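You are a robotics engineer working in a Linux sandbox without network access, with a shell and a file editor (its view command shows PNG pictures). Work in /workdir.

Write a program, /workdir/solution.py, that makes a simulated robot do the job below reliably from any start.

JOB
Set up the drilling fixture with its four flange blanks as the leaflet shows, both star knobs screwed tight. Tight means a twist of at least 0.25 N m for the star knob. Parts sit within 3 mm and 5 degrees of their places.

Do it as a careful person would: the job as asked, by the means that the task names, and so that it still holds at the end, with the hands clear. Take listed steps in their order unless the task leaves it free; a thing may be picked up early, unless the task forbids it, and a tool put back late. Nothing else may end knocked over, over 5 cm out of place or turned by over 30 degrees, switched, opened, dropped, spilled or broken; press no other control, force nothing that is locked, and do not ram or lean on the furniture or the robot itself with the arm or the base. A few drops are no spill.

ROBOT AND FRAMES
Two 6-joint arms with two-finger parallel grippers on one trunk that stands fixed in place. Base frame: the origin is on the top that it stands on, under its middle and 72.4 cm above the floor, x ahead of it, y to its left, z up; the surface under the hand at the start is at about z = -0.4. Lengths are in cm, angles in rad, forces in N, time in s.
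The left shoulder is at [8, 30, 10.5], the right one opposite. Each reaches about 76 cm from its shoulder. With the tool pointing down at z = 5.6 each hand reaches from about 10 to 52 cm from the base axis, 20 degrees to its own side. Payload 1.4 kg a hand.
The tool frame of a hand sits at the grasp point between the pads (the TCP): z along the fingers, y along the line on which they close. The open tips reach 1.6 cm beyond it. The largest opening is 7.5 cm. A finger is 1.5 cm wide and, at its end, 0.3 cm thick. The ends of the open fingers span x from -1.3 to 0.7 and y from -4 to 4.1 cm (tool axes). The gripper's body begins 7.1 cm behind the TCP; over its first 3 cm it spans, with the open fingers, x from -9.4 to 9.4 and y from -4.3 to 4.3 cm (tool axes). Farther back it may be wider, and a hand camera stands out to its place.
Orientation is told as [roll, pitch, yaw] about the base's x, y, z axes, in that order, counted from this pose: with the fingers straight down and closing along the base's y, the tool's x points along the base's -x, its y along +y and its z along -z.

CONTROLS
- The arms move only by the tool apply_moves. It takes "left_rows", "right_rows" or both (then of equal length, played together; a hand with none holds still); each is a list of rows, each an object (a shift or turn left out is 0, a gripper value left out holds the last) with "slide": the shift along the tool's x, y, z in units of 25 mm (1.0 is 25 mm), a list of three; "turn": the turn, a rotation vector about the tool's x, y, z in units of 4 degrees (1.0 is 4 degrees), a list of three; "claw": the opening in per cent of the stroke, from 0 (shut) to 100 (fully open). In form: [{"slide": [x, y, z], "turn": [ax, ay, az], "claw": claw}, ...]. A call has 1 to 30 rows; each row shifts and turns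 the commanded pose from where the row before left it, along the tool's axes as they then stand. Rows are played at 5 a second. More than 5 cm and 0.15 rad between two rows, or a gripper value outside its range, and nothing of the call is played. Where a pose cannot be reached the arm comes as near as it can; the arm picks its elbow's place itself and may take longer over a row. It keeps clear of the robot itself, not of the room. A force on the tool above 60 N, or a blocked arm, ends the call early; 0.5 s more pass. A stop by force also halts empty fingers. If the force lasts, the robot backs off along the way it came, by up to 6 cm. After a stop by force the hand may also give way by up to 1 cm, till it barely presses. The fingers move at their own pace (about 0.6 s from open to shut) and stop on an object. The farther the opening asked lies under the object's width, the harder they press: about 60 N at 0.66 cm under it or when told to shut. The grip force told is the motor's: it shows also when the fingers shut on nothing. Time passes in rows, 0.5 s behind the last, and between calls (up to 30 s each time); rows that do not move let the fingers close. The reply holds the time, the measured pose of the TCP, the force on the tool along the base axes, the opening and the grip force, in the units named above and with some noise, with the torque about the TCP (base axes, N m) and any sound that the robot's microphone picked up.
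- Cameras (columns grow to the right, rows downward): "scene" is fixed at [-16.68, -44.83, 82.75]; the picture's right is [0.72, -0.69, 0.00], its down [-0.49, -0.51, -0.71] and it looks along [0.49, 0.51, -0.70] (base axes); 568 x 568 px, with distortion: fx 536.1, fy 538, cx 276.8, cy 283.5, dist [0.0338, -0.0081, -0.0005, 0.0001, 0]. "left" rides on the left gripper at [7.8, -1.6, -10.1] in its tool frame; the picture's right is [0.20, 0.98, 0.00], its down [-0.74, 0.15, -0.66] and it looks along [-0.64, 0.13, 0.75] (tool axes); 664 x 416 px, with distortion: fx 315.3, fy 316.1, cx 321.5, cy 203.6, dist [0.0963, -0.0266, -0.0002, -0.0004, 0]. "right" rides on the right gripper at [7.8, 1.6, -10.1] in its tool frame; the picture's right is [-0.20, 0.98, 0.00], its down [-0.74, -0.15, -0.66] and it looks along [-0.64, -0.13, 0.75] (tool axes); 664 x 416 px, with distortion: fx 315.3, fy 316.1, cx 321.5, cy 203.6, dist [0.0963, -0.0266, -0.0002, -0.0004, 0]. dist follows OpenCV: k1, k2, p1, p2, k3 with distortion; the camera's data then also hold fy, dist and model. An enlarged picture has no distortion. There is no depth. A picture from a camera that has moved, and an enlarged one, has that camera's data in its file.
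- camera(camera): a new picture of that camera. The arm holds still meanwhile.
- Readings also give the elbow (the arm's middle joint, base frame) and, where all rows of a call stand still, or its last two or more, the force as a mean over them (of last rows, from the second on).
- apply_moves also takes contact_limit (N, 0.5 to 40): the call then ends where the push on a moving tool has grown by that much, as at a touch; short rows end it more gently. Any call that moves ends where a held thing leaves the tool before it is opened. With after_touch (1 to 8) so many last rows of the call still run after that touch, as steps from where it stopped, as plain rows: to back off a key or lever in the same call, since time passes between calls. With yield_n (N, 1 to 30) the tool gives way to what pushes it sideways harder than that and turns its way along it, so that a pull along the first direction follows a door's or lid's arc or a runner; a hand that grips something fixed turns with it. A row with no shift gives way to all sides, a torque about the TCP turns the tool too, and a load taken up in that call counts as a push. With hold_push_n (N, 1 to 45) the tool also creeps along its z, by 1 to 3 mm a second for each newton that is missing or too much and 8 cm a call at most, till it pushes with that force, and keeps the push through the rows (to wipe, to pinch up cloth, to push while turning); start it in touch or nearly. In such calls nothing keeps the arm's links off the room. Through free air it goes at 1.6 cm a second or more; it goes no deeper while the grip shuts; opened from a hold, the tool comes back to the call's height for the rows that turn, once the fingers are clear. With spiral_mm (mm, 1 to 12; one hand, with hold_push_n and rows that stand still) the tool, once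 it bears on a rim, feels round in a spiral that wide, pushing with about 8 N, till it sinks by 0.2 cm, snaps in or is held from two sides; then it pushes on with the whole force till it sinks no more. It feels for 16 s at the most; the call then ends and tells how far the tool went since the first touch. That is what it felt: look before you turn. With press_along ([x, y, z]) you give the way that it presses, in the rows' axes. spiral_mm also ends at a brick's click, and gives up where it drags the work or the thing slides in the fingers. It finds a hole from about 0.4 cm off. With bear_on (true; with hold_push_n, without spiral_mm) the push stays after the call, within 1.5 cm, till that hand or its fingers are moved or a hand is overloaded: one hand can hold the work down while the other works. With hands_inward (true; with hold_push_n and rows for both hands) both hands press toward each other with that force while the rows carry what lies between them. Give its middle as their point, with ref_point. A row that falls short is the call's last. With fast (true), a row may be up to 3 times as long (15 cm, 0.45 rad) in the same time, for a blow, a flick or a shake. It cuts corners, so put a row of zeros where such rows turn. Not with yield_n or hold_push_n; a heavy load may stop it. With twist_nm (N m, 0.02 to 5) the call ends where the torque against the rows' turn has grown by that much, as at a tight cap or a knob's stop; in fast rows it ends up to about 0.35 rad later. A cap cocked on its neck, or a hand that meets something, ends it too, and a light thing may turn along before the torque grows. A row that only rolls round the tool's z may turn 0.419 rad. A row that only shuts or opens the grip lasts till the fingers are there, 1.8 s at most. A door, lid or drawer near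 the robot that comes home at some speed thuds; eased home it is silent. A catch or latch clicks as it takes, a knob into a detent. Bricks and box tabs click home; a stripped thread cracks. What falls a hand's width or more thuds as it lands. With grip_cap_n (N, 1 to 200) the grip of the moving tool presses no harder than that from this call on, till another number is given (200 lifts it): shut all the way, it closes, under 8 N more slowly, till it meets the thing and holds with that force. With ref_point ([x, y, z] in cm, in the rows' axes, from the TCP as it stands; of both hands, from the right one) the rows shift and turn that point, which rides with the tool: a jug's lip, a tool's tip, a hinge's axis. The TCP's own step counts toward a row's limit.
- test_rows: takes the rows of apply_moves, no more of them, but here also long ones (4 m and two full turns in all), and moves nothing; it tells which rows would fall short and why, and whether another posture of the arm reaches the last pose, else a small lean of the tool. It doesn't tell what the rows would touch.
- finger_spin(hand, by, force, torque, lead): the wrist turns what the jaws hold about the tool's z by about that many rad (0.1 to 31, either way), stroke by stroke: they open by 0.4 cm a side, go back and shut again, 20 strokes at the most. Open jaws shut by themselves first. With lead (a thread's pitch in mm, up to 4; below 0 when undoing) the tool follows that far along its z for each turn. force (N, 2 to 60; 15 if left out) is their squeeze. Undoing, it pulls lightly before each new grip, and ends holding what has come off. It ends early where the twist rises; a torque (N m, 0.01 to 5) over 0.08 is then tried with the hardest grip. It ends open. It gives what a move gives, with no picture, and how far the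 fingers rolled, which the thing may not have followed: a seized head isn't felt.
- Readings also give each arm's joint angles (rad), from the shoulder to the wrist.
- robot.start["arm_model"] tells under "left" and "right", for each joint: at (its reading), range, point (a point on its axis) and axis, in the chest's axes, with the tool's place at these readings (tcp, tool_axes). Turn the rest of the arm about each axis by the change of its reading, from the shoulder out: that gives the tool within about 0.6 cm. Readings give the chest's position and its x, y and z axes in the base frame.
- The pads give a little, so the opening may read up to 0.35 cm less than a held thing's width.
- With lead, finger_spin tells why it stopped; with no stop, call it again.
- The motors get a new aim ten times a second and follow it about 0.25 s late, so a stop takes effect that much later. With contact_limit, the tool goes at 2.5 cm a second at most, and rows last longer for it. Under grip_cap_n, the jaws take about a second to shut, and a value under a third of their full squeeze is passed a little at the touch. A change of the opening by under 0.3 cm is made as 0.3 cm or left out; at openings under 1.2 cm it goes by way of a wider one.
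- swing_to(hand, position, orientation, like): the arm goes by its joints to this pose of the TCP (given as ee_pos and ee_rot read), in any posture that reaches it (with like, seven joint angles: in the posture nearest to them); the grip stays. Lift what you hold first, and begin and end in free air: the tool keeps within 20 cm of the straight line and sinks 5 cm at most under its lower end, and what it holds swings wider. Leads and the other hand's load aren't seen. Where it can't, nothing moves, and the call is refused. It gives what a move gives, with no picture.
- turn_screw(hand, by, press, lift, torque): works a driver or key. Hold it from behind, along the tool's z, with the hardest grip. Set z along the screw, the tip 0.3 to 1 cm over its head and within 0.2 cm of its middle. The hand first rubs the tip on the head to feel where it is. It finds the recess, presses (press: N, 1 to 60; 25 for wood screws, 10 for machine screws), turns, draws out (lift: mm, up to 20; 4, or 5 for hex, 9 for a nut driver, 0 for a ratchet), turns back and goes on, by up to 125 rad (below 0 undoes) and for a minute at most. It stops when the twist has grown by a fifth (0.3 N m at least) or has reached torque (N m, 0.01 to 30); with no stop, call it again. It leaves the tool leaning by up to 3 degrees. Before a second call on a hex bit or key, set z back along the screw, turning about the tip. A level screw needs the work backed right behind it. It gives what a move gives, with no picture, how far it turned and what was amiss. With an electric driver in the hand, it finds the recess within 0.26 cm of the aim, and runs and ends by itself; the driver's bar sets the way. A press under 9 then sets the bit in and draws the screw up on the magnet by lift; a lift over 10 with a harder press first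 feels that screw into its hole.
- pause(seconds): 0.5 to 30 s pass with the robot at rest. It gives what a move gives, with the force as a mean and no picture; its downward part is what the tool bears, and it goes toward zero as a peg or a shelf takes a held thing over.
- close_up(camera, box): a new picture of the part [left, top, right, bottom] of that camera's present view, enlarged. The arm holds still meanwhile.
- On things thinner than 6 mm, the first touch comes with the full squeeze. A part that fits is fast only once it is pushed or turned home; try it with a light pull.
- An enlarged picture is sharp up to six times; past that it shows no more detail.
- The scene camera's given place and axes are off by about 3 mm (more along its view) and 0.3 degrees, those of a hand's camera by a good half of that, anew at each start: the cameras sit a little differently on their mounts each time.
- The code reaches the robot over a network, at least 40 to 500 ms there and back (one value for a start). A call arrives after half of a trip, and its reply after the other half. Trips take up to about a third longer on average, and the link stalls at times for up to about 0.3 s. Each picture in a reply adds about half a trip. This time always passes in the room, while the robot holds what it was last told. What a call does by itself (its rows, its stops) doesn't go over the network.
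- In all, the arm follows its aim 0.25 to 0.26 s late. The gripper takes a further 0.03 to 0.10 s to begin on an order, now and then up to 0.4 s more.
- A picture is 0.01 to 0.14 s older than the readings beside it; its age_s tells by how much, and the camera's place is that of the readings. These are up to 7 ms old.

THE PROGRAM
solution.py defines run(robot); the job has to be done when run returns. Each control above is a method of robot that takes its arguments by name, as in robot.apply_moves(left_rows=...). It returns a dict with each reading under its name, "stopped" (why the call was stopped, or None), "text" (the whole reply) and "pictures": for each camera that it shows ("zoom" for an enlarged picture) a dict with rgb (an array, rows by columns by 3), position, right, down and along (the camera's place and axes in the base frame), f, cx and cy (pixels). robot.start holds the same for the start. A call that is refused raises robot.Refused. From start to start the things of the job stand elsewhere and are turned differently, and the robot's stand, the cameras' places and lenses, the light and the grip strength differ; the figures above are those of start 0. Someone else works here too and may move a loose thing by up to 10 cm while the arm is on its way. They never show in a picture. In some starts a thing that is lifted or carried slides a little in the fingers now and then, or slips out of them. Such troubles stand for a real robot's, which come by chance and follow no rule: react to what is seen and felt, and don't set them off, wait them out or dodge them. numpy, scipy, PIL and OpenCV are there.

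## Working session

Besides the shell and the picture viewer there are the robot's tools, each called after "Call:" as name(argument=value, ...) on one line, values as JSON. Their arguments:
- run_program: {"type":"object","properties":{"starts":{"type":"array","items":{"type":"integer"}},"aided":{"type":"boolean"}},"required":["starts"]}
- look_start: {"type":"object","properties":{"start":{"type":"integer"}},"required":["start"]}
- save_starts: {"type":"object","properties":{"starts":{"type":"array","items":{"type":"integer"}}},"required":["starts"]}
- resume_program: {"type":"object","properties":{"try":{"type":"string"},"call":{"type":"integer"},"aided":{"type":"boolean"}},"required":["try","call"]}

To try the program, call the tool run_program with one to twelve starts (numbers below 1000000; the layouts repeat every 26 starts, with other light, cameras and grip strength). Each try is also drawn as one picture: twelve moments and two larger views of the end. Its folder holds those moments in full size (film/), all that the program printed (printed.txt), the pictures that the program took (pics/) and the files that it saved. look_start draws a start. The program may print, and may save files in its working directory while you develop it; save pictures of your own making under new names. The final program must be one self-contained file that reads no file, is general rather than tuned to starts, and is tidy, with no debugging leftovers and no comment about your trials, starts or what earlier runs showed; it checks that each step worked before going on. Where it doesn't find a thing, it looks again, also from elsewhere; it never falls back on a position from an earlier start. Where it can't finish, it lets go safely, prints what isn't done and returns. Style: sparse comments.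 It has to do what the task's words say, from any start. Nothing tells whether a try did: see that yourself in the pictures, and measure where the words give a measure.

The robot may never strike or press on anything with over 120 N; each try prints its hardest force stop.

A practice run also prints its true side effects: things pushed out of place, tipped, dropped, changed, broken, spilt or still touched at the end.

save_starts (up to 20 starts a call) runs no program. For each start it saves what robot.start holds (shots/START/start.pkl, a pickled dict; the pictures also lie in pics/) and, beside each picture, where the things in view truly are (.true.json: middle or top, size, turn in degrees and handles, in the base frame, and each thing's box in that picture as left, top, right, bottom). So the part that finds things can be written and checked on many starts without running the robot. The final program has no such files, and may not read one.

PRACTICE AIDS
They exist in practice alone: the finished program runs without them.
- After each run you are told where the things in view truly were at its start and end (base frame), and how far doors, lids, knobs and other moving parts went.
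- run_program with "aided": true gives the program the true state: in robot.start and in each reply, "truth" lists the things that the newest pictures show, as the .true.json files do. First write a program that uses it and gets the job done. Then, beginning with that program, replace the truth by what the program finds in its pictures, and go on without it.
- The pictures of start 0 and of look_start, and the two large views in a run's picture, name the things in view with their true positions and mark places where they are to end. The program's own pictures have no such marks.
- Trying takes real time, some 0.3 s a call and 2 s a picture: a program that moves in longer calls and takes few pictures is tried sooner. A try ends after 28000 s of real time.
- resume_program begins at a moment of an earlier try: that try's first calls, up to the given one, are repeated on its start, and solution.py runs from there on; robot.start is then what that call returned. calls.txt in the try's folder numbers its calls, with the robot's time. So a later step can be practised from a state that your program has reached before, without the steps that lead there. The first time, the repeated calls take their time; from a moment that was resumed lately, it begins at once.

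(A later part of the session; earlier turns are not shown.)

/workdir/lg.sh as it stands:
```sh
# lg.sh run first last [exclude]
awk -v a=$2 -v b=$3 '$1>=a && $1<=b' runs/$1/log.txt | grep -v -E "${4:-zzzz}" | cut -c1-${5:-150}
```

```bash
cd /workdir && cat src/80_plan.py src/90_job.py src/95_run.py
```

```text
# ---------------------------------------------------------------- planning

# Width between the fingers, lowest height on the part that they may reach, greatest lean, price, roll.
GRIPS = {'pin': [(3.1, 1.55, 180, 0, 0), (1.54, 2.5, 30, 8, 0)],
         'ball': [(2.2, 1.6, 180, 0, 0), (1.77, 3.55, 90, 4, 0), (1.19, 0.05, 180, 8, 0)],
         'puck': [(2.6, 2.2, 180, 0, 0)], 'spring': [(1.8, 1.5, 110, 0, 0)],
         'flange': [(3.2, 1.15, 45, 0, 0), (5.2, 0.15, 180, 4, 0)],
         'clamp': [(2.6, 0.7, 45, 0, 0), (2.6, 1.25, 30, 4, 0), (1.3, 1.2, 30, 4, 90), (1.3, 1.2, 30, 4, -90),
                   (2.6, 0.9, 45, 4, 180)],
         'washer': [(2.5, 0.1, 110, 0, 0)], 'knob': [(3.85, 1.05, 180, 0, 0)]}
LAYING_TILTS = {'pin': (0, 51, 128), 'ball': (0, 96), 'puck': (0, 90), 'spring': (0, 90), 'flange': (0, 55, 132),
                'clamp': (0, 50, ON_END), 'washer': (0, 50), 'knob': (0, 48, 90)}
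TIP_CORNERS = np.array([(0.57, 0, 1.6), (-0.57, 0, 1.6)])
NEVER, RELAY_PRICE = 1e4, 10


def spun(pose, count):
    return pose @ frame(R=about(2, 2 * PI * np.arange(count) / count))


def upright(pose):
    return frame(pose[:3, 3], turn_onto(pose[:3, 2], EZ) @ pose[:3, :3])


@functools.lru_cache(None)
def holds(kind, awkward=False):
    """The ways to hold a part: its poses in the tool's frame, the widths to be spanned and the prices.

    Awkward holds, canted or off the middle, serve where a part is too near or too far for the others.
    """
    found = []
    cants = np.arange(-0.5, 0.51, 0.125) if awkward else [0]
    offsets = (-4.5, -2.5, 0, 2.5, 4.5) if awkward and kind == 'clamp' else [0]
    for (width, floor, most, price, roll), lean, cant, offset in itertools.product(
            GRIPS[kind], np.arange(-172.5, 181, 7.5), cants, offsets):
        if abs(lean) <= most + 8 * awkward:
            R = about(1, PI + lean * DEG)
            pad = np.array([0.2 * np.sin(lean * DEG) - 0.15, 0, 1.15])
            pivot = pad + (0.55 - max(0.4, ((pad - TIP_CORNERS) @ R[:, 2]).max())) * R[:, 2]
            rolled = frame(1.25 * EZ, about(0, roll * DEG)) @ frame(-1.25 * EZ)
            pose = frame(pivot, R @ about(0, cant)) @ frame([offset, 0, -floor - 0.55]) @ rolled
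            extra = min(abs(lean - 4) / 28, 1.8) ** 2 + 25 * abs(cant) ** 0.7 + 1.5 * abs(offset)
            found.append((pose, max(width, 2.2), price + extra))
    return tuple(np.array(column) for column in zip(*found))


class Site:
    """A pose in which a part lies or is to lie; the hand comes down on it from 'rise' above.

    The hand's margins shrink by 'leeway' at a part that has proved hard to get at.
    """
    care = 0

    def __init__(self, kind, pose, thing=None):
        self.kind, self.pose, self.thing = kind, pose, thing
        self.rise = apply(pose, SOLIDS[kind].hull)[:, 2].max() - self.centre()[2] + 2.0
        self.leeway = np.clip(0.3 * (thing.setbacks - 1), 0, 1.2) if thing else 0

    def centre(self):
        return apply(self.pose, SOLIDS[self.kind].middle)

    def poses(self):
        """The poses that are as good as this one by the part's symmetry."""
        if self.kind == 'clamp' or self.kind == 'knob' and self.thing:
            return spun(self.pose, 2 if self.kind == 'clamp' else 8)
        axis = self.pose[:3, 2]
        level = unit(np.cross(EZ, axis) + 1e-6 * np.cross(axis, EX))
        return spun(frame(self.pose[:3, 3], np.array([np.cross(level, axis), level, axis]).T), 24)


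def way_out(tools):
    """The steepest direction in which open fingers can leave what lies between them."""
    return unit(EZ - tools[..., :3, 1] * tools[..., 2:3, 1])


def crowding(spheres, blocks):
    """For each set of spheres, a price for how near it comes to the blocks."""
    low, high = spheres[..., :3].min((0, 1)), spheres[..., :3].max((0, 1))
    price = np.zeros(len(spheres))
    for block in blocks:
        centre, extent = block.pose[:3, 3], abs(block.pose[:3, :3]) @ block.half[[0, -2, -1]]
        if (centre + extent + 4 > low).all() and (centre - extent - 4 < high).all():
            near = (abs(spheres[..., :3] - centre) < extent + spheres[..., 3:] + 1.2).all(-1)
            gaps = np.full(near.shape, 1.2)
            gaps[near] = block.distance(spheres[near][:, :3]) - spheres[near][:, 3]
            gap = np.minimum(gaps.min(1), 1.2)
            price += 1.5 * (1.2 - gap) ** 2 + 150 * np.maximum(-gap, 0) + NEVER * (gap < -0.4)
    return price


def wary_hand(opening):
    """The hand with a margin that grows away from the fingertips."""
    spheres = hand_beads(opening)
    spheres[:, 3] += 0.045 * norm(spheres[:, [0, 2]] - [0, 1.6], axis=1)
    return spheres


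def price_approach(arm, tools, widths, rise, blocks, leeway=0):
    """For each tool pose, the price of coming straight down onto it."""
    path = shifted(tools[:, None], np.array([0, 0.3, 0.6, 1])[:, None] * rise * way_out(tools)[:, None])
    joints, room = arm.solve(path)
    room = (room + [0, 0.005, 0.01, 0.02]).min(1)
    price = (np.maximum(0.25 - room, 0) / 0.11) ** 2 + 600 * np.maximum(0.06 - room, 0) + NEVER * (room < 0.015)
    price += 0.15 * (joints[:, 0, 4:] ** 2).sum(1)
    sight = beads(*np.outer([0.25, 0.8], arm.calibration.mount[:3, 3] - EZ) + EZ, 0.7, 6)
    for width in set(widths):
        some = np.flatnonzero((price < NEVER) & (widths == width))
        if len(some):
            hand = wary_hand(width + 1.0) - [0, 0, 0, leeway]
            price[some] += crowding(placed(path[some], hand).reshape(len(some), -1, 4), blocks)
            some = some[price[some] < NEVER]
        if len(some):
            price[some] += np.minimum(crowding(placed(path[some], sight).reshape(len(some), -1, 4), blocks), 2.5)
            gap = arm.body_clearance(joints[some][:, [0, 2, 3]], hand_beads(width + 1.0), blocks).min(1)
            price[some] += 3 * np.maximum(2.3 - gap, 0) ** 3 + NEVER * (gap < 0.1 - leeway)
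    for failed in arm.failures:
        price += 10 * np.exp(-(norm(tools[:, :3, 3] - failed[:3, 3], axis=1) / 3) ** 2 -
                             norm(tools[:, :3, :3] - failed[:3, :3], axis=(1, 2)) ** 2 / 0.4)
    return price


def price_site(arm, site, hold_poses, widths):
    """For each way to hold the part, the least price of the site and the tool pose that has it."""
    tools = site.poses()[None] @ inverse(hold_poses)[:, None]
    prices = np.full(tools.shape[:2], NEVER)
    sensible = (tools[..., 2, 2] < -0.33) & ((abs(tools[..., 2, 1]) < 0.73) | (site.kind == 'clamp'))
    blocks = arm.room.blocks(without=[site.thing])
    prices[sensible] = price_approach(arm, tools[sensible], np.broadcast_to(widths[:, None], prices.shape)[sensible],
                                      site.rise, blocks, site.leeway) + 20 * tools[sensible][:, 2, 1] ** 2
    prices += site.care * np.maximum(tools[..., 2, 2] + 0.8, 0)
    return prices.min(1), tools[np.arange(len(tools)), prices.argmin(1)]


def cheapest(*moves):
    return min(moves, key=lambda move: move.price)


class Planner:
    """Finds the cheapest ways to carry parts between sites in the room as it is now."""

    def __init__(self, rig, awkward=False):
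        self.rig, self.room, self.awkward = rig, rig.room, awkward
        self.priced = functools.lru_cache(None)(lambda arm, site: price_site(arm, site, *holds(site.kind, awkward)[:2]))

    def carry(self, source, target):
        poses, widths, prices = holds(source.kind, self.awkward)
        best = SimpleNamespace(price=NEVER)
        for arm in self.rig.arms:
            taking, tools = self.priced(arm, source)
            some = np.argsort(prices + taking)[:min(50, (taking < 100).sum())]
            if len(some):
                total = (prices + taking)[some] + price_site(arm, target, poses[some], widths[some])[0]
                k = some[total.argmin()]
                if total.min() < best.price:
                    best = SimpleNamespace(price=total.min(), arm=arm, source=source, target=target,
                                           hold=poses[k], width=widths[k], tool=tools[k], awkward=self.awkward)
        return best

    def free_sites(self, kind, tilts, count):
        """Poses on the bare table between the arms' bases and the furniture."""
        room, rng, solid = self.room, self.rig.random, SOLIDS[kind]
        corners = np.array([arm.true.base for arm in self.rig.arms] + [*apply(room.plate, [(-32, 4, 0), (32, 4, 0)])])
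        spots = rng.dirichlet([0.8] * 4, 20 * count) @ corners * [1, 1, 0] + (room.level + 0.5) * EZ
        gaps = clearance(np.c_[spots, np.full(len(spots), solid.reach)][:, None], room.blocks()[1:], 5.0)
        reach = cdist(spots[:, :2], corners[:2, :2])
        merits = gaps + rng.uniform(0, 3, len(gaps)) - 0.4 * np.maximum(18 - reach.min(1), 0)
        merits -= (np.arange(len(gaps)) % 3 > 0) * 0.3 * np.maximum(reach.max(1) - 46, 0)
        sites = []
        for place, tilt in zip(spots[np.argsort(-merits)[:count]], itertools.cycle(tilts)):
            R = about(2, rng.uniform(0, 2 * PI)) @ tilted(kind, tilt)
            sites.append(Site(kind, frame(place - R @ solid.middle * [1, 1, 0] - (solid.hull @ R[2]).min() * EZ, R)))
        return sites

    def relay(self, source, seats, then):
        """The move to a place on the table from which the part is easier to fit."""
        tilt = angle_between(source.pose[:3, 2], EZ) / DEG
        tilts = [t for t in LAYING_TILTS[source.kind] if tilt - 105 < t < tilt + 20 or t == 51]
        best = SimpleNamespace(price=NEVER)
        for site in self.free_sites(source.kind, tilts, 24 * len(tilts)):
            move = self.carry(source, site)
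            if move.price < best.price - 2:
                onward = min(then.carry(seat, site).price for seat in seats)
                hope = 60 - 20 * site.pose[2, 2] + 0.2 * norm(site.centre() - seats[0].centre())
                move.price += min(onward, hope) + 4 * (site.kind == 'pin' and site.pose[2, 2] > 0.9)
                best = cheapest(best, move)
        best.price += RELAY_PRICE
        return best


# ---------------------------------------------------------------- the job

# The leaflet's steps: part, places, height above the plate, and the seat's depth and slack.
STEPS = [('pin', PIN_HOLES, -1.4, 1.4, 0), ('ball', [BALL_HOLE], -1.4, 1.4, 0), ('puck', [PUCK_HOLE], -1.4, 1.4, 0),
         ('spring', STUDS, 0, STUD_HEIGHT, 0.45), ('flange', PIN_HOLES, 1.0, 1.3, 0.05),
         ('clamp', STUDS, 2.6, STUD_HEIGHT - 3.2, 0.05), ('washer', STUDS, 4.5, STUD_HEIGHT - 4.5, 0.35),
         ('knob', STUDS, THREAD_START, STUD_HEIGHT - THREAD_START, 0.1)]


def next_move(survey, seats):
    """The best move toward filling the seats: straight there, by way of the table, or of a part that is in the way."""
    rig = survey.rig
    planner, loose = Planner(rig), [site_of(rig.room, thing) for thing in rig.room.loose]
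    sources = [site for site in loose if site.kind == seats[0].kind]
    sources = [site for site in sources if rig.room.over_plate(site.centre())] or sources
    if not sources:
        raise Trouble('no %s is to be found' % seats[0].kind)
    moves = [[planner.carry(source, seat) for seat in seats] for source in sources]
    pairs = zip(*linear_sum_assignment([[min(move.price, 40) for move in row] for row in moves]))
    best = min((moves[i][j] for i, j in pairs),
               key=lambda move: move.price + 2 * (move.price < NEVER and move.arm.parked))
    if best.price > 22:
        best = cheapest(best, *(planner.relay(source, seats, planner) for source in sources))
    if best.price > 30:
        best = cheapest(best, *(Planner(rig, awkward=True).relay(source, seats, planner) for source in sources))
    if best.price > 90:
        for site in loose:
            if 0 < min(norm(site.centre() - other.centre()) for other in sources + seats) < SOLIDS[site.kind].reach + 5:
                targets = planner.free_sites(site.kind, LAYING_TILTS[site.kind], 12)
                move = cheapest(*(planner.carry(site, target) for target in targets))
                move.price += 70
                best = cheapest(best, move)
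    if best.price >= NEVER:
        for source in sources:
            source.thing.setbacks += 1
            if source.thing.weight < survey.SETTLED or source.thing.setbacks > 5:
                survey.refute(source.thing)
        raise Trouble('no %s can be taken to its place' % seats[0].kind)
    return best


def lay_aside(survey, arm):
    sites = Planner(arm.rig).free_sites(arm.held.kind, LAYING_TILTS[arm.held.kind], 40)
    put_down(survey, arm, min(sites, key=lambda site: price_site(
        arm, site, arm.held.pose[None], np.array([arm.opening]))[0][0] - 3 * site.pose[2, 2]), check=False)


def recover(survey, arm):
    """After a mishap: looks for a part that the hand has lost, or lays down one that it still has."""
    if arm.holds_on():
        lay_aside(survey, arm)
    elif arm.held:
        kind, arm.held, pose = arm.held.kind, None, arm.pose()
        arm.room.disturbed |= norm((pose - arm.room.plate)[:2, 3]) < 24
        survey.doubt(pose[:3, 3], 11)
        arm.rise_to(max(arm.room.level + 7.5, pose[2, 3] + 0.5))
        arm.travel(arm.q, arm.STROKE)
        survey.note(arm.look())
        survey.complete([kind], 5)


def check_fitted(survey):
    """Strikes off the parts that have been knocked from their seats; those round a stud or under others stay put."""
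    room = survey.room
    for part in [thing for thing in room.fitted if thing.kind not in ('spring', 'clamp', 'washer')]:
        others = [block for thing in room.fitted if thing is not part for block in thing.blocks()]
        if all(block.distance(part.centre() + 2 * EZ) > 0.5 for block in others) and is_gone(survey.rig, part):
            print('The %s has left its seat.' % part.kind)
            room.fitted.remove(part)
            survey.doubt(part.centre(), 18)
            survey.complete([part.kind], 5)
    room.disturbed = False


def advance(survey, seats):
    """Makes one move toward filling the open seats of a step."""
    for seat, thing in itertools.product(seats, survey.room.loose):
        if seat.holds(thing):
            survey.room.fitted.append(seat.part)
            survey.forget(thing)
            return
    move = next_move(survey, seats)
    move.arm.failures.append(move.tool)
    if approach(survey, move):
        pick(survey, move)
        if move.target in seats:
            fit(survey, move.arm, move.target)
        else:
            put_down(survey, move.arm, move.target)
    move.arm.failures.pop()


def assemble(survey):
    """Fits the parts in the leaflet's order, and looks the fixture over after mishaps and at the end."""
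    room, attempts, vain_searches = survey.room, collections.Counter(), collections.Counter()
    seats = [Seat(room.plate, kind, at, *measures) for kind, places, *measures in STEPS for at in places]

    def open_seats():
        empty = [seat for seat in seats if seat.part not in room.fitted]
        return [seat for seat in empty if seat.kind == empty[0].kind]

    while step := open_seats():
        kind = step[0].kind
        attempts[kind] += 1
        if attempts[kind] > 4 * COUNTS[kind] + 26 or vain_searches[kind] > 8:
            raise Trouble('a %s could not be fitted' % kind)
        try:
            for arm in survey.rig.arms:
                recover(survey, arm)
            if room.disturbed:
                check_fitted(survey)
                continue
            if not any(thing.kind == kind and thing.weight > survey.SURE for thing in room.loose):
                vain_searches[kind] += not survey.complete([kind])
            advance(survey, step)
            if not open_seats():
                check_fitted(survey)
        except Trouble as trouble:
            print('Trying again:', trouble)


def stand_clear(survey, arm):
    """Lays down what the hand still holds and takes the arm out of the way."""
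    for _ in range(3):
        with contextlib.suppress(Trouble):
            if arm.holds_on():
                lay_aside(survey, arm)
            if not arm.parked:
                arm.park()


def run(robot):
    rig, survey, tight = Rig(robot), None, 0
    try:
        survey = look_round(rig)
        assemble(survey)
        for knob in [thing for thing in rig.room.fitted if thing.kind == 'knob']:
            print('A star knob is tight at %.2f N m.' % Turner(rig, knob).tighten())
            tight += 1
    except Trouble as trouble:
        left = {kind: count - sum(thing.kind == kind for thing in rig.room.fitted) for kind, count in COUNTS.items()}
        print('Stopped: %s.' % trouble)
        print('Not done:', ', '.join(['fit %d x %s' % (count, kind) for kind, count in left.items() if count] +
                                     ['tighten %d x knob' % (COUNTS['knob'] - tight)]))
    for arm in rig.arms:
        stand_clear(survey, arm)
```

```bash
cd /workdir && cat src/85_handle.py
```

```text
# ---------------------------------------------------------------- handling the parts

GRIP_FORCE = 30
STAND_OFF = 0.6


class Seat(Site):
    """A part's place on the fixture. It slides there by 'depth' from where it engages, the last 'slack' by itself."""
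    care = 45

    def __init__(self, plate, kind, at, height, depth, slack):
        super().__init__(kind, plate @ frame([*at, height], about(2, PI / 2)))
        self.depth, self.slack, self.rise = depth, slack, depth + 1.5
        self.part = Thing(kind, self.pose)

    def holds(self, thing):
        off = difference(self.pose, resting(thing) if self.kind in ('washer', 'spring') else thing.pose)
        return (thing.kind == self.kind and norm(off[:2]) < 0.3 and abs(off[2]) < 0.25 + self.slack / 2 and
                abs(thing.pose[2, 2]) > 0.99)


def nearest(poses, to):
    return poses[np.einsum('kij,ij->k', poses[:, :3, :3], to[:3, :3]).argmax()]


def resting(thing):
    """The part's pose, freed of a tilt that is only the fit's scatter."""
    pose = thing.pose
    if thing.kind in ('washer', 'spring') and pose[2, 2] < -0.3:
        pose = thing.flipped().pose
    return swayed(thing.solid, pose, np.r_[0, 0, 0, rotvec(turn_onto(pose[:3, 2], EZ))]) if pose[2, 2] > 0.955 else pose


def site_of(room, thing):
    pose = resting(thing)
    site = Site(thing.kind, shifted(pose, max(room.level - apply(pose, thing.solid.hull)[:, 2].min(), 0) * EZ), thing)
    x, y, z = apply(inverse(room.plate), pose[:3, 3])
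    if cdist([(x, y)], STUDS).min() < 0.7:
        site.rise = max(site.rise, STUD_HEIGHT + 1.2 - z)
    return site


def edges_in_sight(arm, q, thing, covered=True):
    covers = [(other.solid, other.pose) for other in arm.room.near(thing, loose=True) if covered]
    return len(outline(arm.outlook(q), thing.solid, thing.pose, covers)[0])


def is_hidden(arm, q, thing):
    return edges_in_sight(arm, q, thing) < 0.55 * edges_in_sight(arm, q, thing, covered=False)


def spot(survey, arm, thing):
    """Looks at a loose part from close by and brings its pose up to date."""
    room, centre, covers = arm.room, thing.centre(), arm.room.near(thing, loose=True)
    view = arm.look(centre, thing.solid.reach + 3.5)
    view = unexplained(room, view) if room.over_plate(centre) else room.bare(view)
    near = view.facing(centre, 1.25 * thing.solid.reach + 1.2, 24)

    def best_fit(starts):
        return max((refit(near, Thing(thing.kind, pose), covers) for pose in starts), key=lambda t: t.merit)

    found = best_fit(thing.pose @ frame(x * EX) for x in ((0, -1.2, 1.2) if thing.kind == 'clamp' else [0]))
    if found.score < 0.55:
        steps = itertools.product(np.linspace(-1.2, 1.2, 5), repeat=2)
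        aside = best_fit(shifted(thing.pose, near.pose[:3, :2] @ step) for step in steps)
        found = aside if aside.score > 0.57 else found
    rival = found.score < 0.7 and identify(room, view, centre, [thing.kind], 2.2)
    if rival and rival.merit > 1.1 * found.merit and all(
            norm(other.centre() - rival.centre()) > 1.5 for other in room.loose
            if other is not thing and other.kind == thing.kind):
        found = rival
    if thing.kind in ('pin', 'clamp'):
        found = right_way_up(near, found, covers)
    if found.score < 0.42 or found.shown < min(0.25, 0.7 / thing.solid.reach) or not room.has_room_for(found):
        survey.refute(thing)
        survey.note(arm.look())
        raise Trouble('the %s is not where it was' % thing.kind)
    moved = norm(found.centre() - centre) + 5 * angle_between(resting(found)[:3, 2], resting(thing)[:3, 2])
    thing.pose, thing.eye, thing.quality, thing.weight = found.pose, found.eye, found.quality, max(thing.weight, 0.6)
    return moved


def approach(survey, move):
    """Takes the open hand to above the part; returns whether the move still suits what it sees there."""
    arm, thing = move.arm, move.source.thing
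    blocks = arm.room.blocks(without=[thing])
    opening = min((min(move.width + extra, arm.STROKE) for extra in (1.0, 1.4, 2.0)),
                  key=lambda o: crowding(placed(move.tool[None], wary_hand(o)), blocks)[0] - o -
                  9 * min(arm.body_clearance(arm.joints_for(move.tool), hand_beads(o), []), 2.5))
    arm.rig.use(arm)
    above = lookout = arm.joints_for(shifted(move.tool, move.source.rise * way_out(move.tool)))
    if is_hidden(arm, above, thing):
        lookout = max([above, *arm.viewpoints(thing.centre(), 17, 28)[:40]],
                      key=lambda q: edges_in_sight(arm, q, thing) / (1 + 0.1 * abs(q - above).max()))
    arm.travel(lookout, opening)
    moved = spot(survey, arm, thing)
    tool = nearest(site_of(arm.room, thing).poses() @ inverse(move.hold), move.tool)
    before, now = price_approach(arm, np.array([move.tool, tool]), np.full(2, move.width), move.source.rise, blocks)
    suits = moved < 3 and (now < before + 12 or moved < 0.7 + 0.4 * thing.setbacks)
    thing.setbacks += not suits
    if suits and lookout is not above:
        arm.travel(above)
    return suits


def pick(survey, move):
    arm, thing, out, opening = move.arm, move.source.thing, way_out(move.tool), move.arm.opening

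    def aim():
        return nearest(Site(thing.kind, resting(thing), thing).poses() @ inverse(move.hold), move.tool)

    tool = aim()
    try:
        arm.glide([shifted(tool, 0.9 * move.source.rise * out), shifted(tool, 0.9 * out)])
        from_above = unit(arm.outlook(arm.q).pose[:3, 3] - thing.centre())[2] > 0.3
        if from_above and not is_hidden(arm, arm.q, thing) and spot(survey, arm, thing) > 1.3:
            raise Trouble('the %s has moved' % thing.kind)
        tool = aim()
        arm.settle(tool, 0.2 if move.awkward else 0.12)
        arm.grip(0, grip_cap_n=GRIP_FORCE)
        if not any(-0.55 < arm.opening - grip[0] < 0.35 + 0.8 * move.awkward for grip in GRIPS[thing.kind]):
            arm.grip(opening)
            raise Trouble('the fingers missed the %s' % thing.kind)
        gripped = arm.pose()
        arm.held = Thing(thing.kind, inverse(gripped) @ tool @ move.hold)
        arm.held.pose[1, 3], arm.held.width, arm.held.score = move.hold[1, 3], arm.opening, 0.6
        survey.handled.add(thing.kind)
        survey.forget(thing)
    finally:
        arm.glide([shifted(tool, move.source.rise * out)], free=False)
    if norm(difference(gripped, arm.pose())[:3]) < 0.9:
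        let_go(arm, move.source.rise)
        survey.add(thing)
        raise Trouble('the %s is caught on something' % thing.kind)
    measure_held(arm)


def line_of_sight(arm):
    return unit(arm.held.centre() - arm.calibration.mount[:3, 3])


def measure_held(arm):
    """Finds out how the part sits between the fingers; returns how far it has slid."""
    held = arm.held
    if not arm.holds_on():
        raise Trouble('the %s has slipped out' % held.kind)
    view = arm.look(apply(arm.pose(), held.centre()), 1.3 * held.solid.reach + 1.3)
    view.pose = arm.calibration.mount
    near = view.facing(held.centre(), held.solid.reach + 1.3, 40)
    covers = [Thing(t.kind, inverse(arm.pose()) @ t.pose, t.solid) for t in arm.room.furniture if t.kind == 'stud']
    axis = held.pose[:3, 2]
    square = swayed(held.solid, held.pose, np.r_[0, 0, 0, rotvec(turn_onto(axis, axis * [1, 0, 1]))])
    likely = [held.pose] + [square] * (abs(held.pose[1, 2]) > 0.08).item()
    if held.kind == 'knob':
        likely += [held.pose @ frame(R=about(2, turn)) for turn in (-0.26, 0.26)]
    others = [frame([x, 0, 1.2 + z], about(1, turn)) @ shifted(square, -1.2 * EZ)
              for x, z, turn in itertools.product((0, -0.4, 0.4), (0, 0.4, -0.4, 0.8), (0, -0.25, 0.25))]
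    along = (EX if held.kind == 'clamp' else EZ) * held.solid.reach
    others += [square @ frame(share * along) for share in np.linspace(-0.65, 0.65, 14)]
    sigma = (0.3, 0.05, 0.3, 0.03, 0.12, 0.05)
    fits = [refit(near, held, covers, sigma, 0.07, 1.0)]
    for starts in (likely, others):
        fits += [refit(near, Thing(held.kind, pose), covers, sigma, 0.25, 1.0) for pose in starts]
        best = max(fits, key=lambda found: found.score + 0.02 * (found in fits[:2]))
        if best.score > max(0.75 * held.score, 0.38):
            break
    if best.score < 0.3:
        raise Trouble('the %s does not show between the fingers' % held.kind)
    step, sight = best.centre() - held.centre(), line_of_sight(arm)
    turn = angle_between(best.pose[:3, 2], held.pose[:3, 2])
    scatter = 0.5 * (step @ sight) * sight * (norm(np.cross(step, sight)) < 0.07)
    held.pose, held.score = shifted(best.pose, -scatter), best.score
    return norm(step) + 4 * turn


def bring(arm, site, check=True):
    """Carries the held part to above a site; returns the tool's pose for setting it down there."""
    for _ in range(3):
        (price,), (tool,) = price_site(arm, site, arm.held.pose[None], np.array([arm.opening]))
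        if price >= NEVER:
            raise Trouble('the %s cannot be set down as it is held' % site.kind)
        arm.travel(arm.joints_for(shifted(tool, site.rise * EZ)))
        if not check or measure_held(arm) < 0.4:
            break
    return nearest(site.poses() @ inverse(arm.held.pose), tool)


def let_go(arm, rise):
    held, arm.held = arm.held, None
    thing = Thing(held.kind, arm.pose() @ held.pose)
    arm.grip(min(held.width + 1.2, arm.STROKE))
    arm.glide([shifted(arm.pose(), rise * way_out(arm.pose()))], free=False)
    return thing


def put_down(survey, arm, site, check=True):
    tool = bring(arm, site, check)
    arm.glide([shifted(tool, 0.7 * EZ)], free=False)
    arm.glide([shifted(tool, -0.2 * EZ)], step=0.2, free=False)
    thing = let_go(arm, site.rise)
    thing.quality, thing.eye = survey.SETTLED / 2, arm.pose()[:3, 3]
    survey.add(thing)
    spot(survey, arm, thing)


def misfit(arm, seat, above):
    """Shift and turn, in the base's axes, from the held part to a pose above its seat."""
    part = arm.pose() @ arm.held.pose
    R = nearest(seat.poses(), part)[:3, :3] if seat.kind == 'clamp' else upright(part)[:3, :3]
    return np.r_[seat.pose[:3, 3] + above * EZ - part[:3, 3], rotvec(R @ part[:3, :3].T)]


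def tool_over(arm, seat, above):
    part, off = arm.pose() @ arm.held.pose, misfit(arm, seat, above)
    return frame(part[:3, 3] + off[:3], rot(off[3:]) @ part[:3, :3]) @ inverse(arm.held.pose)


def line_up(arm, seat):
    """Sets the joints so that lowering the shoulder alone takes the part into its seat's mouth."""
    mouth = {'washer': 0.035, 'knob': 0.04, 'clamp': 0.045}.get(seat.kind, 0.06)
    allowed = np.array([mouth, mouth, 1, 0.02, 0.02, 0.02 if seat.kind == 'clamp' else 1])
    for attempt in range(12):
        off = misfit(arm, seat, seat.depth)
        J = arm.jacobian((arm.pose() @ arm.held.pose)[:3, 3])
        swept = (np.eye(6) - np.outer(J[:, 1] / J[2, 1], np.eye(6)[2])) / (allowed * (1 + attempt / 8))[:, None]
        if norm(swept @ off) < 1.2 and off[2] < -0.1:
            return
        step = fewest_joints(swept @ J, swept @ off,
                             ([5], [3, 5], [4, 5], [3, 4, 5], [0, 3, 4, 5], [2, 3, 4, 5], [0, 2, 3, 4, 5]))
        gap = J[2] @ step - off[2]
        if not 0.25 < gap < 1.0:
            step[1] = (STAND_OFF - gap) / J[2, 1]
        arm.move([arm.q + step])
        arm.sight_plate(arm.look(), learn=False)


def lower_shoulder(arm, by):
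    tip = (arm.pose() @ arm.held.pose)[:3, 3]
    step = -by / arm.jacobian(tip)[2, 1] * np.eye(6)[1]
    arm.play(arm.led(np.linspace(arm.q, arm.q + step, 3 + int(abs(by) / 0.25))[1:]))


def engage(arm, seat):
    """Brings the held part into the mouth of its seat, feeling along the way in which the camera is least sure."""
    if not arm.sight_plate(arm.look()):
        raise Trouble('the plate does not show')
    arm.regain_track()
    for farther in (0, 0.12, -0.15, 0.32, -0.35, 0, 0.55, -0.55):
        arm.glide([tool_over(arm, seat, seat.depth + STAND_OFF)])
        arm.sight_plate(arm.look(), learn=False)
        measure_held(arm)
        seen, arm.held.pose = arm.held.pose, shifted(arm.held.pose, farther * line_of_sight(arm))
        line_up(arm, seat)
        for push in (0.5, 0.9):
            lower_shoulder(arm, push + max(farther, 0) - misfit(arm, seat, seat.depth)[2])
            if misfit(arm, seat, seat.depth)[2] > 0.3 + 0.7 * max(farther, 0):
                return
        arm.held.pose = seen
        arm.glide([shifted(arm.pose(), 0.9 * EZ)], free=False)
    raise Trouble('the %s does not find its seat' % seat.kind)


def push_home(arm, seat):
    """Slides the engaged part down, rocking it where it sticks."""
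    track = tool_over(arm, seat, 0)

    def tool_at(height):
        return shifted(track, (seat.pose[2, 3] + height - (track @ arm.held.pose)[2, 3]) * EZ)

    if seat.depth > 1.5:
        arm.glide([tool_at(1.0)], step=0.4, free=False)
    for push, rocking in ((0.1, 0), (0.6, 0), (0.8, 0.03), (1.4, 0.06)):
        if rocking:
            goal = tool_at(-misfit(arm, seat, 0)[2] - push)
            ways = [rocking * about(2, a)[0] for a in np.arange(0, 4 * PI, 1.0)]
            arm.glide([frame(goal[:3, 3] + 4 * way, rot(way) @ goal[:3, :3]) for way in ways], step=0.3, free=False)
        arm.glide([tool_at(seat.slack - push)], step=0.2, free=False)
        arm.sight_plate(arm.look(), learn=False)
        measure_held(arm)
        off = misfit(arm, seat, 0)
        if norm(off[:2]) > 0.9:
            break
        if -off[2] < 0.12 + 1.5 * seat.slack + min(push, 0.8) / 3:
            return
        if seat.kind == 'clamp':
            track = tool_over(arm, seat, 0)
    raise Trouble('the %s does not go home' % seat.kind)


def inspect(arm, thing):
    """What the hand camera shows of a part on the fixture."""
    arm.sight_plate(arm.look(), learn=False, extra=[thing])
    near = arm.look(thing.centre(), thing.solid.reach + 1.5).facing(thing.centre(), thing.solid.reach + 1, 30)
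    starts = [thing.pose]
    if thing.kind == 'knob':
        starts = [thing.pose @ frame(z * EZ, about(2, turn)) for z in (0, 0.4, -0.4) for turn in (0, -0.26, 0.26)]
    return max((refit(near, Thing(thing.kind, pose), arm.room.near(thing), (0.1, 0.1, 0.3, 0.03, 0.03, 0.15), 0.25)
                for pose in starts), key=lambda found: found.score)


def fit(survey, arm, seat):
    tool = bring(arm, seat)
    try:
        engage(arm, seat)
        push_home(arm, seat)
    except Trouble:
        if arm.holds_on():
            arm.failures.append(tool)
            arm.rise_to(tool[2, 3] + seat.rise)
            raise
    least = 0.3 if arm.holds_on() else 0.55
    let_go(arm, max(seat.rise, 3))
    found = inspect(arm, seat.part)
    if found.score < least or not seat.holds(found):
        arm.room.disturbed = True
        survey.doubt(seat.centre(), 8)
        if found.score > 0.55:
            survey.add(found)
        survey.note(arm.look())
        raise Trouble('the %s does not sit right' % seat.kind)
    arm.room.fitted.append(seat.part)


def is_gone(rig, part):
    """Whether several clear views of a fitted part's place fail to show it."""
    eyes = []
    for arm in sorted(rig.arms, key=lambda arm: arm.parked):
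        postures = arm.viewpoints(part.centre(), 16, 24)[:50]
        edges = np.array([edges_in_sight(arm, q, part) for q in postures])
        for q in sorted(postures[edges > 0.8 * edges.max(initial=0)], key=lambda q: abs(q - arm.q).max()):
            eye = arm.outlook(q).pose[:3, 3]
            if len(eyes) < 3 and all(norm(eye - other) > 6 for other in eyes) and not is_hidden(arm, q, part):
                with contextlib.suppress(Trouble):
                    rig.use(arm)
                    arm.travel(q)
                    if inspect(arm, part).score > 0.42:
                        return False
                    eyes.append(eye)
    return len(eyes) > 1
```

```bash
cd /workdir && ./lg.sh 056_start334 1060 1150 "cannot be set down" 170 | tail -70
```

```text
1060 1819s   DONE washer 0.75 0.94 0.3 0.2 2.1 -0.1 -0.3 -0. ;
1060 1819s PICK knob right 16.1 -13.5 0.7; lean 7 w 3.9 price 0.1 -> 7. 0. 7.3;
1063 1827s   travel right lag 11. 8. 10. -12. -3. -11.;
1064 1827s   spot knob 0.84 1.00 moved 0.03 0.16 0.1 ; tilt 1 low 0.02
1066 1829s   spot knob 0.82 1.00 moved -0.02 0.03 0.05; tilt 1 low 0.07
1067 1831s   settle -1.1 0.5 -0.2 -0. -0.2 -0.1;
1070 1835s   held 0.67 0.87 change -0.6 -0.1 -0.2 0.3 -0.8 -0.2; vs plan 0.7 -0.1 0. ; open 3.97
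1072 1842s   travel right lag -5. 16. -27. 12. 12. 9.;
1073 1842s   held 0.76 0.87 change -0.1 -0. 0. 0.2 -0.1 -0. ; vs plan 0.7 -0.2 0.1; open 3.97
1075 1846s TEXT heard: thud
1079 1851s     plate 0.83 145 corr 0.7 0.2 -0.6;
1080 1851s   DONE knob 0.18 1.00 0.3 2.5 2.1 -0.8 -0.2 -0.6;
1081 1851s   note 26. -31. 27.; []
1081 1851s PRINT Trying again: the knob does not sit right
1082 1856s   travel right lag -10. -20. 13. -7. 19. 16.;
1083 1856s     plate 0.79 293 corr 0.2 -0.4 0.2;
1084 1856s   DONE ball 0.71 0.92 -0.4 -0.2 0.1 -0.2 0.2 -0. ;
1087 1863s   travel right lag -3. 20. -7. 6. 3. 6.;
1088 1863s     plate 0.70 199 corr -0.3 0.7 -0.6;
1089 1863s   DONE puck 0.85 1.00 0.3 -0.4 0.2 -0.2 -0. 0. ;
1089 1863s PICK knob left 47.1 11.1 0.7; lean 30 w 3.9 price 0.9 -> -7. 0. 7.3;
1091 1870s   travel right lag -6. -26. -19. 13. -13. -13.;
1093 1879s   travel left lag -3. 19. 8. -13. 7. -10.;
1095 1879s   note 35. 15. 10.; []
1095 1879s   spot knob 0.06 1.00 moved 0.17 0.22 0.12; tilt 1 low -0.01
1095 1879s PRINT Trying again: the knob is not where it was
1095 1879s PICK knob left 54. 14.1 0.7; lean 30 w 3.9 price 0.9 -> -7. 0. 7.3;
1096 1883s   travel left lag 6. 23. -21. 17. -9. -14.;
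1097 1883s   spot knob 0.80 1.00 moved 0.02 0.01 -0.12; tilt 1 low -0.10
1099 1885s   spot knob 0.72 1.00 moved -0.01 -0.05 0.06; tilt 1 low -0.04
1100 1888s   settle -0.1 0.5 0.2 -0.1 0. 0.1;
1103 1891s   held 0.65 0.90 change -0.8 0.4 -1.1 -0.6 -0.7 0.6; vs plan -0.3 0.4 -0.6; open 4.0
1105 1898s   travel left lag -8. 22. -21. 6. 13. 13.;
1106 1898s   held 0.68 0.90 change 0.1 -0. -0.1 0.1 -0.1 -0.1; vs plan -0.3 0.4 -0.7; open 4.0
1107 1898s     plate 0.78 176 corr -0.5 -0.1 -0.5; off 0.9 -3.3 -12.5 -0.8 -0.7 0. ;
1110 1901s     plate 0.73 169 corr 1.2 -0.2 1.7; off -0.8 -0.9 -3.1 -0.3 -0.1 0. ;
1111 1901s   held 0.66 0.90 change 0. -0. -0.1 0. -0.1 -0.1; vs plan -0.3 0.4 -0.8; open 4.0
1113 1904s     plate 0.79 159 corr -0.5 -0.1 -0.7; off 0. -0.5 -3.1 0.1 -0.5 0. ;
1115 1906s     plate 0.78 161 corr -0.2 -0.3 -0.3; off -0.4 1. -3.6 0.4 -0.5 -0. ;
1117 1907s     plate 0.78 162 corr 0.1 0.1 0. ; off 0.6 -0.8 -2.9 0.1 -0.8 -0. ;
1119 1909s     plate 0.77 162 corr 0.2 -0. -0. ; off 0.6 -0.8 -3. 0.1 -0.8 0. ;
1121 1911s     plate 0.77 172 corr 0.2 0. 0.3; off -1. 1.8 -3.9 0.7 -0.4 0. ;
1123 1913s     plate 0.78 172 corr -0.3 0.1 -0. ; off -1. 1.5 -3.9 0.5 -0.3 -0. ;
1125 1915s     plate 0.77 160 corr -0.1 0.1 -0.2; off 0.5 -0.4 -3.1 0.2 -0.7 0. ;
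1126 1918s   lowered 0.81 -0.2 -0.4 7.4 -0.8 -1.1 0. ; F [-3.5, 5.6, -2.3]
1128 1919s     plate 0.76 166 corr 0.6 -0.1 0.5; off 0. 0.1 6.9 0.3 -0.2 0. ;
1129 1919s   held 0.69 0.89 change -0.1 0.2 0.1 -0.3 -0.6 0.6; vs plan -0.4 0.5 -0.7; open 4.0
1129 1919s   SEATED knob -0.2 0.1 -1.3 0.5 0.6 -0. ; F [6.1, -7.1, 2.9]
1132 1923s     plate 0.72 180 corr -0.7 -0.5 -1.1;
1133 1923s   DONE knob 0.82 1.00 0.4 -0.5 1. -0.3 -0.3 -22. ;
1133 1923s PICK knob right 33.1 -57.1 0.7; lean -135 w 3.9 price 72.0 -> -26.8 -9.1 0.3;
1135 1937s   travel left lag -2. -33. 25. 8. -5. -3.;
1136 1940s   travel right lag 9. -23. 19. -23. -19. -11.;
1137 1940s   spot knob 0.56 1.00 moved -0.1 0.11 0.19; tilt 179 low 0.13
1142 1949s   settle 0.8 -0.7 -1.1 0. 0.2 -0.5;
1145 1953s   held 0.56 0.89 change -0.1 0. -0.2 -1. -2.1 -0.5; vs plan 0.9 0. 0.4; open 4.0
1145 1953s PRINT Stopped: a knob could not be fitted.
1145 1953s PRINT Not done: fit 1 x knob, tighten 2 x knob
1146 1953s PRINT real 2434 calls 1146 troubles 36 leant 0 blocked 0
```

```bash
cd /workdir && ./lg.sh 056_start333 505 800 "plate 0|DONE (pin|flange)" 150 | head -120; grep -n TEXT runs/056_start333/log.txt | cut -c1-200
```

```text
507 872s   held 0.71 0.64 change -0.5 -0. -1.1 -0. 0.1 -0.3; vs plan 0.8 -0. 0.7; open 2.58
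509 879s   travel right lag -1. 7. -13. -11. -10. -2.;
510 879s   held 0.74 0.65 change -0. -0. 0.1 0.2 -0. -0. ; vs plan 0.8 -0.1 0.8; open 2.58
517 889s   DONE clamp 0.21 0.48 -0.1 0.5 -1.8 -0.5 -0.2 3.3;
518 889s   note 27. 9. 26.; ['clamp']
518 889s PRINT Trying again: the clamp does not sit right
519 895s   travel right lag -6. 20. 7. -9. 10. 16.;
521 895s   DONE ball 0.10 0.97 1.5 0.1 3.8 1.5 -0.5 0.1;
522 899s   travel right lag 7. 27. -25. 22. -17. 11.;
524 899s   DONE ball 0.09 0.89 0.5 1.2 4.2 0.5 -0.3 0. ;
525 903s   travel right lag -6. -41. 28. -10. 10. -14.;
527 903s   DONE ball 0.17 1.00 -0.8 -3.2 0.3 -1.6 0.1 -0. ;
527 903s PRINT The ball has left its seat.
529 903s   note -65. -55. 96.; []
530 911s   travel right lag -7. -37. 20. -20. 10. -11.;
532 911s   DONE puck 0.84 1.00 -0.2 -0.2 1. -0.2 -0.2 -0. ;
533 914s   travel right lag -8. -32. 12. 20. 13. 12.;
536 918s   travel right lag 7. 18. -7. -27. -8. -7.;
540 924s   travel right lag 4. 23. -8. 1. -1. 0.;
544 930s   travel right lag -7. -28. 11. -14. 8. 15.;
546 930s PICK ball left 29.4 -6.9 0.2; lean -52 w 2.2 price 28.5 -> 0. -4.5 1.2;
547 953s   travel right lag -7. -17. 1. 3. -10. 9.;
549 962s   travel left lag -1. 22. -4. -1. 0. 6.;
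550 962s   spot ball 0.64 0.72 moved 0.06 0.05 0.08; tilt 98 low 0.10
553 968s   settle -0.8 0.2 -1.1 -0.4 -0.7 0.5;
556 971s   held 0.59 0.42 change 0.2 -0.1 0.2 0.1 1.1 0.4; vs plan 2.2 -0.1 1.9; open 1.65
559 984s   travel left lag 8. -20. 9. -16. 31. -11.;
560 984s   held 0.65 0.42 change -0.1 0.2 -0.1 -0.1 -0. -0.3; vs plan 2. 0.1 1.8; open 1.65
565 987s   held 0.63 0.42 change -0.1 -0. 0. 0. -0.1 0.1; vs plan 1.9 0.1 1.8; open 1.65
568 992s   lowered 1.10 -0.6 -1. 1.4 -0.8 -0.6 0. ; F [-1.0, 2.8, 1.7]
569 994s   lowered 0.76 -1.9 -1.2 1.5 -1. -0.1 -0. ; F [-2.3, 0.5, 3.4]
573 997s   held 0.64 0.42 change -0.4 0.1 -0.3 -0. -0.7 -0. ; vs plan 1.5 0.2 1.5; open 1.65
580 1006s   lowered 1.17 -0.4 -1.5 2.4 -0.6 -0.4 -0. ; F [-1.0, 1.4, 0.6]
581 1008s   lowered 0.78 -3. -1.8 2.5 -1. 0.5 0. ; F [-1.1, 2.7, 2.7]
585 1011s   held 0.67 0.42 change -0.5 -0.1 -0.7 0. -1.1 0. ; vs plan 1. 0.1 0.8; open 1.65
590 1018s   lowered 1.34 -0.3 -1.1 0.4 -0.4 0.4 0. ; F [-0.4, 1.5, 2.0]
591 1020s   lowered 0.86 -2. -1.9 0.6 -0.9 1.2 -0. ; F [-1.5, 0.9, 3.3]
595 1023s   held 0.60 0.45 change -0.8 -0.4 -0.8 0.2 -1.6 0.7; vs plan 0.2 -0.3 -0. ; open 1.65
600 1031s   lowered 1.58 -0.1 -1.2 4.5 -0.6 -0.4 -0. ; F [-0.9, 0.8, 2.4]
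601 1033s   lowered 0.77 -2.4 -1.6 4.6 -1.2 0.7 -0. ; F [-1.0, 2.2, 2.6]
605 1036s   held 0.64 0.46 change -0.2 0.3 -0.2 -0.1 -0.4 -0.5; vs plan 0.1 0. -0.2; open 1.65
610 1043s   lowered 1.34 -2.2 -1.1 -2.1 -0.7 1.4 -0. ; F [-0.4, 1.6, 3.7]
611 1045s   lowered 1.11 -4.9 -4.4 -2.1 -2.4 2.9 0. ; F [-0.3, 2.0, 3.6]
615 1048s   held 0.62 0.43 change -0.6 0.3 -0.8 -0.1 -1.2 -0.6; vs plan -0.5 0.3 -1. ; open 1.65
618 1054s   lowered 1.41 0.1 -0.4 2.3 -0.1 -1. 0. ; F [-0.6, 1.3, 1.3]
619 1056s   lowered 0.67 -0. -0.3 7.6 -0.6 -1.1 0. ; F [0.0, 1.0, 0.9]
622 1058s   held 0.57 0.44 change 0.2 -0.2 -0.5 0.1 -0.1 0.5; vs plan -0.3 0.1 -1.5; open 1.65
622 1058s   SEATED ball 0.2 0.1 0.5 0.2 -0.1 -0. ; F [-0.3, -0.5, 1.8]
626 1062s   DONE ball 0.79 1.00 -0.4 -0.4 0.3 0.2 -0. -0. ;
626 1062s PICK clamp left 35.6 8.8 2.1; lean 7 w 2.6 price 20.7 -> 21.5 -17.8 -0.8;
629 1078s   travel left lag 3. 18. 10. -7. -1. 0.;
630 1078s   spot clamp 0.75 0.58 moved 0.84 0.75 0.13; tilt 177 low 2.14
630 1078s PICK clamp left 36.5 9.5 2.2; lean -128 w 2.6 price 58.8 -> -12.1 -20.1 4.3;
632 1086s   travel left lag 5. 13. 20. -28. 1. 2.;
633 1086s   spot clamp 0.70 0.62 moved -0.05 -0. 0.03; tilt 179 low 2.21
635 1090s   settle -0.6 0.5 -0.9 -0.2 -0.1 0.1;
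638 1093s   held 0.47 0.62 change -25.4 1. 33.7 2.6 -0.2 -5.2; vs plan -24.5 1. 34.8; open 2.55
638 1093s PRINT Trying again: the clamp cannot be set down as it is held
641 1106s   travel left lag 1. 12. -7. 15. -47. 2.;
647 1116s   note 23. 15. 27.; []
647 1116s   spot clamp 0.06 0.98 moved 0.6 -0.41 -0.03; tilt 90 low 0.13
647 1116s PRINT Trying again: the clamp is not where it was
647 1116s PICK clamp left 18.5 10.2 0. ; lean 7 w 2.6 price 0.6 -> -7. 0. 3.6;
648 1125s   travel left lag -9. -7. 18. -21. 9. -15.;
649 1125s   spot clamp 0.73 0.89 moved 0.24 -0.09 0.48; tilt 177 low -0.04
649 1125s PICK clamp right 30. -25.6 0.1; lean 22 w 2.6 price 1.1 -> 7. 0. 3.6;
650 1131s   travel left lag 2. 19. -13. 9. 5. 17.;
651 1135s   travel right lag 5. -16. 14. -13. -15. -8.;
652 1135s   spot clamp 0.76 0.88 moved -0.02 -0.41 -0.07; tilt 4 low -0.03
654 1137s   spot clamp 0.72 1.00 moved 0.04 -0.04 -0.03; tilt 4 low -0.04
656 1141s   settle 0.5 0.7 0.2 0.2 -0.6 -0.2;
659 1144s   held 0.69 0.63 change 0.3 -0.2 -0.6 0.4 -0. -0.4; vs plan 0.1 -0.2 -0.8; open 2.58
661 1151s   travel right lag 6. 6. -23. 2. -3. 17.;
662 1151s   held 0.70 0.63 change 0.2 0. -0.3 -0. -0. -0. ; vs plan 0.3 -0.1 -1.1; open 2.58
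668 1160s     plate None corr 0. 0. 0.;
669 1160s   DONE clamp 0.03 0.05 -0.8 0. -4.1 0.1 1.1 -0.7;
670 1160s   note 31. 4. 25.; []
670 1160s PRINT Trying again: the clamp does not sit right
671 1166s   travel right lag 5. 21. 14. -15. 14. 15.;
673 1166s   DONE puck 0.86 0.89 -0. -0.2 0.4 -0.1 -0.3 -0. ;
676 1174s   travel right lag 1. 20. -6. 6. 1. 0.;
680 1179s   travel right lag -9. 14. 2. -29. 12. -12.;
684 1185s   travel right lag 3. 22. -0. -5. 2. 1.;
687 1189s   travel right lag -6. -29. 4. -5. -11. 11.;
691 1195s   travel right lag -1. 22. -14. 5. 5. 6.;
693 1195s   DONE ball 0.77 0.96 -0.3 0.1 -0.1 -0.2 0.1 -0. ;
693 1195s PICK clamp right 46.6 -16.8 0.3; lean 22 w 2.6 price 6.1 -> 7. 0. 3.6;
695 1201s   travel right lag -6. -30. 9. -8. -15. -10.;
696 1201s   spot clamp 0.59 0.78 moved 0.46 -0.65 -0.25; tilt 176 low -0.08
696 1201s PICK clamp left 18.7 10.1 0.1; lean 158 w 2.6 price 20.9 -> 21.9 -15.5 4.3;
697 1207s   travel right lag -7. -25. -17. 19. 13. 11.;
699 1214s   travel left lag 2. 25. -10. 2. -1. -5.;
700 1214s   spot clamp 0.72 1.00 moved -0.06 0.13 0.01; tilt 175 low -0.08
702 1216s   spot clamp 0.71 0.99 moved 0.01 -0. -0.02; tilt 174 low -0.15
706 1223s   settle 1. -0.5 -1.3 0.1 0. -0.2;
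709 1226s   held 0.61 0.63 change -0.3 -0.2 0.3 -1.6 0.2 -1. ; vs plan -1.5 -0.2 1.5; open 2.58
711 1234s   travel left lag -5. -32. 2. -94. 17. 14.;
712 1234s   held 0.64 0.60 change 0.5 -0.1 -0.2 0.2 -2.5 0.5; vs plan -1. -0.3 1.2; open 2.58
717 1244s   spot clamp 0.69 0.34 moved -0.03 -0.12 -0.05; tilt 88 low 0.11
717 1244s PICK clamp right 19.5 -11.8 5.2; lean 38 w 2.6 price 3.8 -> 7. 0. 3.6;
720 1255s   travel left lag -2. 28. -34. 25. -7. -4.;
722 1262s   travel right lag -2. 14. 0. 10. 3. 10.;
723 1262s   spot clamp 0.81 1.00 moved -0.29 0.16 -0.21; tilt 90 low -0.09
725 1265s   spot clamp 0.82 1.00 moved 0.04 0.01 0.16; tilt 90 low 0.06
726 1268s   settle -0.5 -1. 0.8 0. 0. 0.2;
729 1272s   held 0.80 0.63 change 0.2 0.1 0. -0.9 -0.1 0.5; vs plan 0.5 0.1 -0.7; open 2.61
731 1280s   travel right lag 5. 6. -14. -13. -21. 0.;
732 1280s   held 0.75 0.63 change -0.1 -0. 0.1 0.2 -0.1 -0.2; vs plan 0.4 0.1 -0.7; open 2.61
737 1284s   held 0.74 0.63 change -0. 0. 0. -0. -0. -0.; vs plan 0.4 0.1 -0.7; open 2.61
738 1287s   lowered 0.98 0.2 0.1 3.2 1. -0.6 -0.2; F [-1.0, -2.3, -3.9]
742 1292s   held 0.69 0.55 change -0. 0.2 -0.2 -0.2 -0. -0. ; vs plan 0.3 0.3 -0.9; open 2.61
742 1292s   SEATED clamp 1. 0.3 -1.5 0.2 0.1 -0.2; F [0.3, 1.0, -0.8]
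746 1296s   DONE clamp 0.69 0.66 -0.2 -1.1 0.3 -1.7 -0.2 0. ;
746 1296s PICK clamp left 47.1 -17.4 0.1; lean -150 w 2.6 price 136.5 -> 21.4 -17.2 4.3;
748 1305s   travel right lag -3. -15. -32. 17. 8. 9.;
751 1316s   travel left lag 1. 53. -39. 6. -1. 0.;
752 1316s   spot clamp 0.75 0.96 moved -0.08 0.19 -0.15; tilt 180 low -0.16
754 1318s   spot clamp 0.74 0.96 moved -0.03 -0.03 0.15; tilt 180 low -0.00
759 1327s   settle -0.6 3.4 -2.1 0.2 0.1 -0.4;
762 1330s   held 0.68 0.62 change 1.2 2.2 8.1 11.5 16.1 -8.2; vs plan 4.2 2.2 10.2; open 2.55
```

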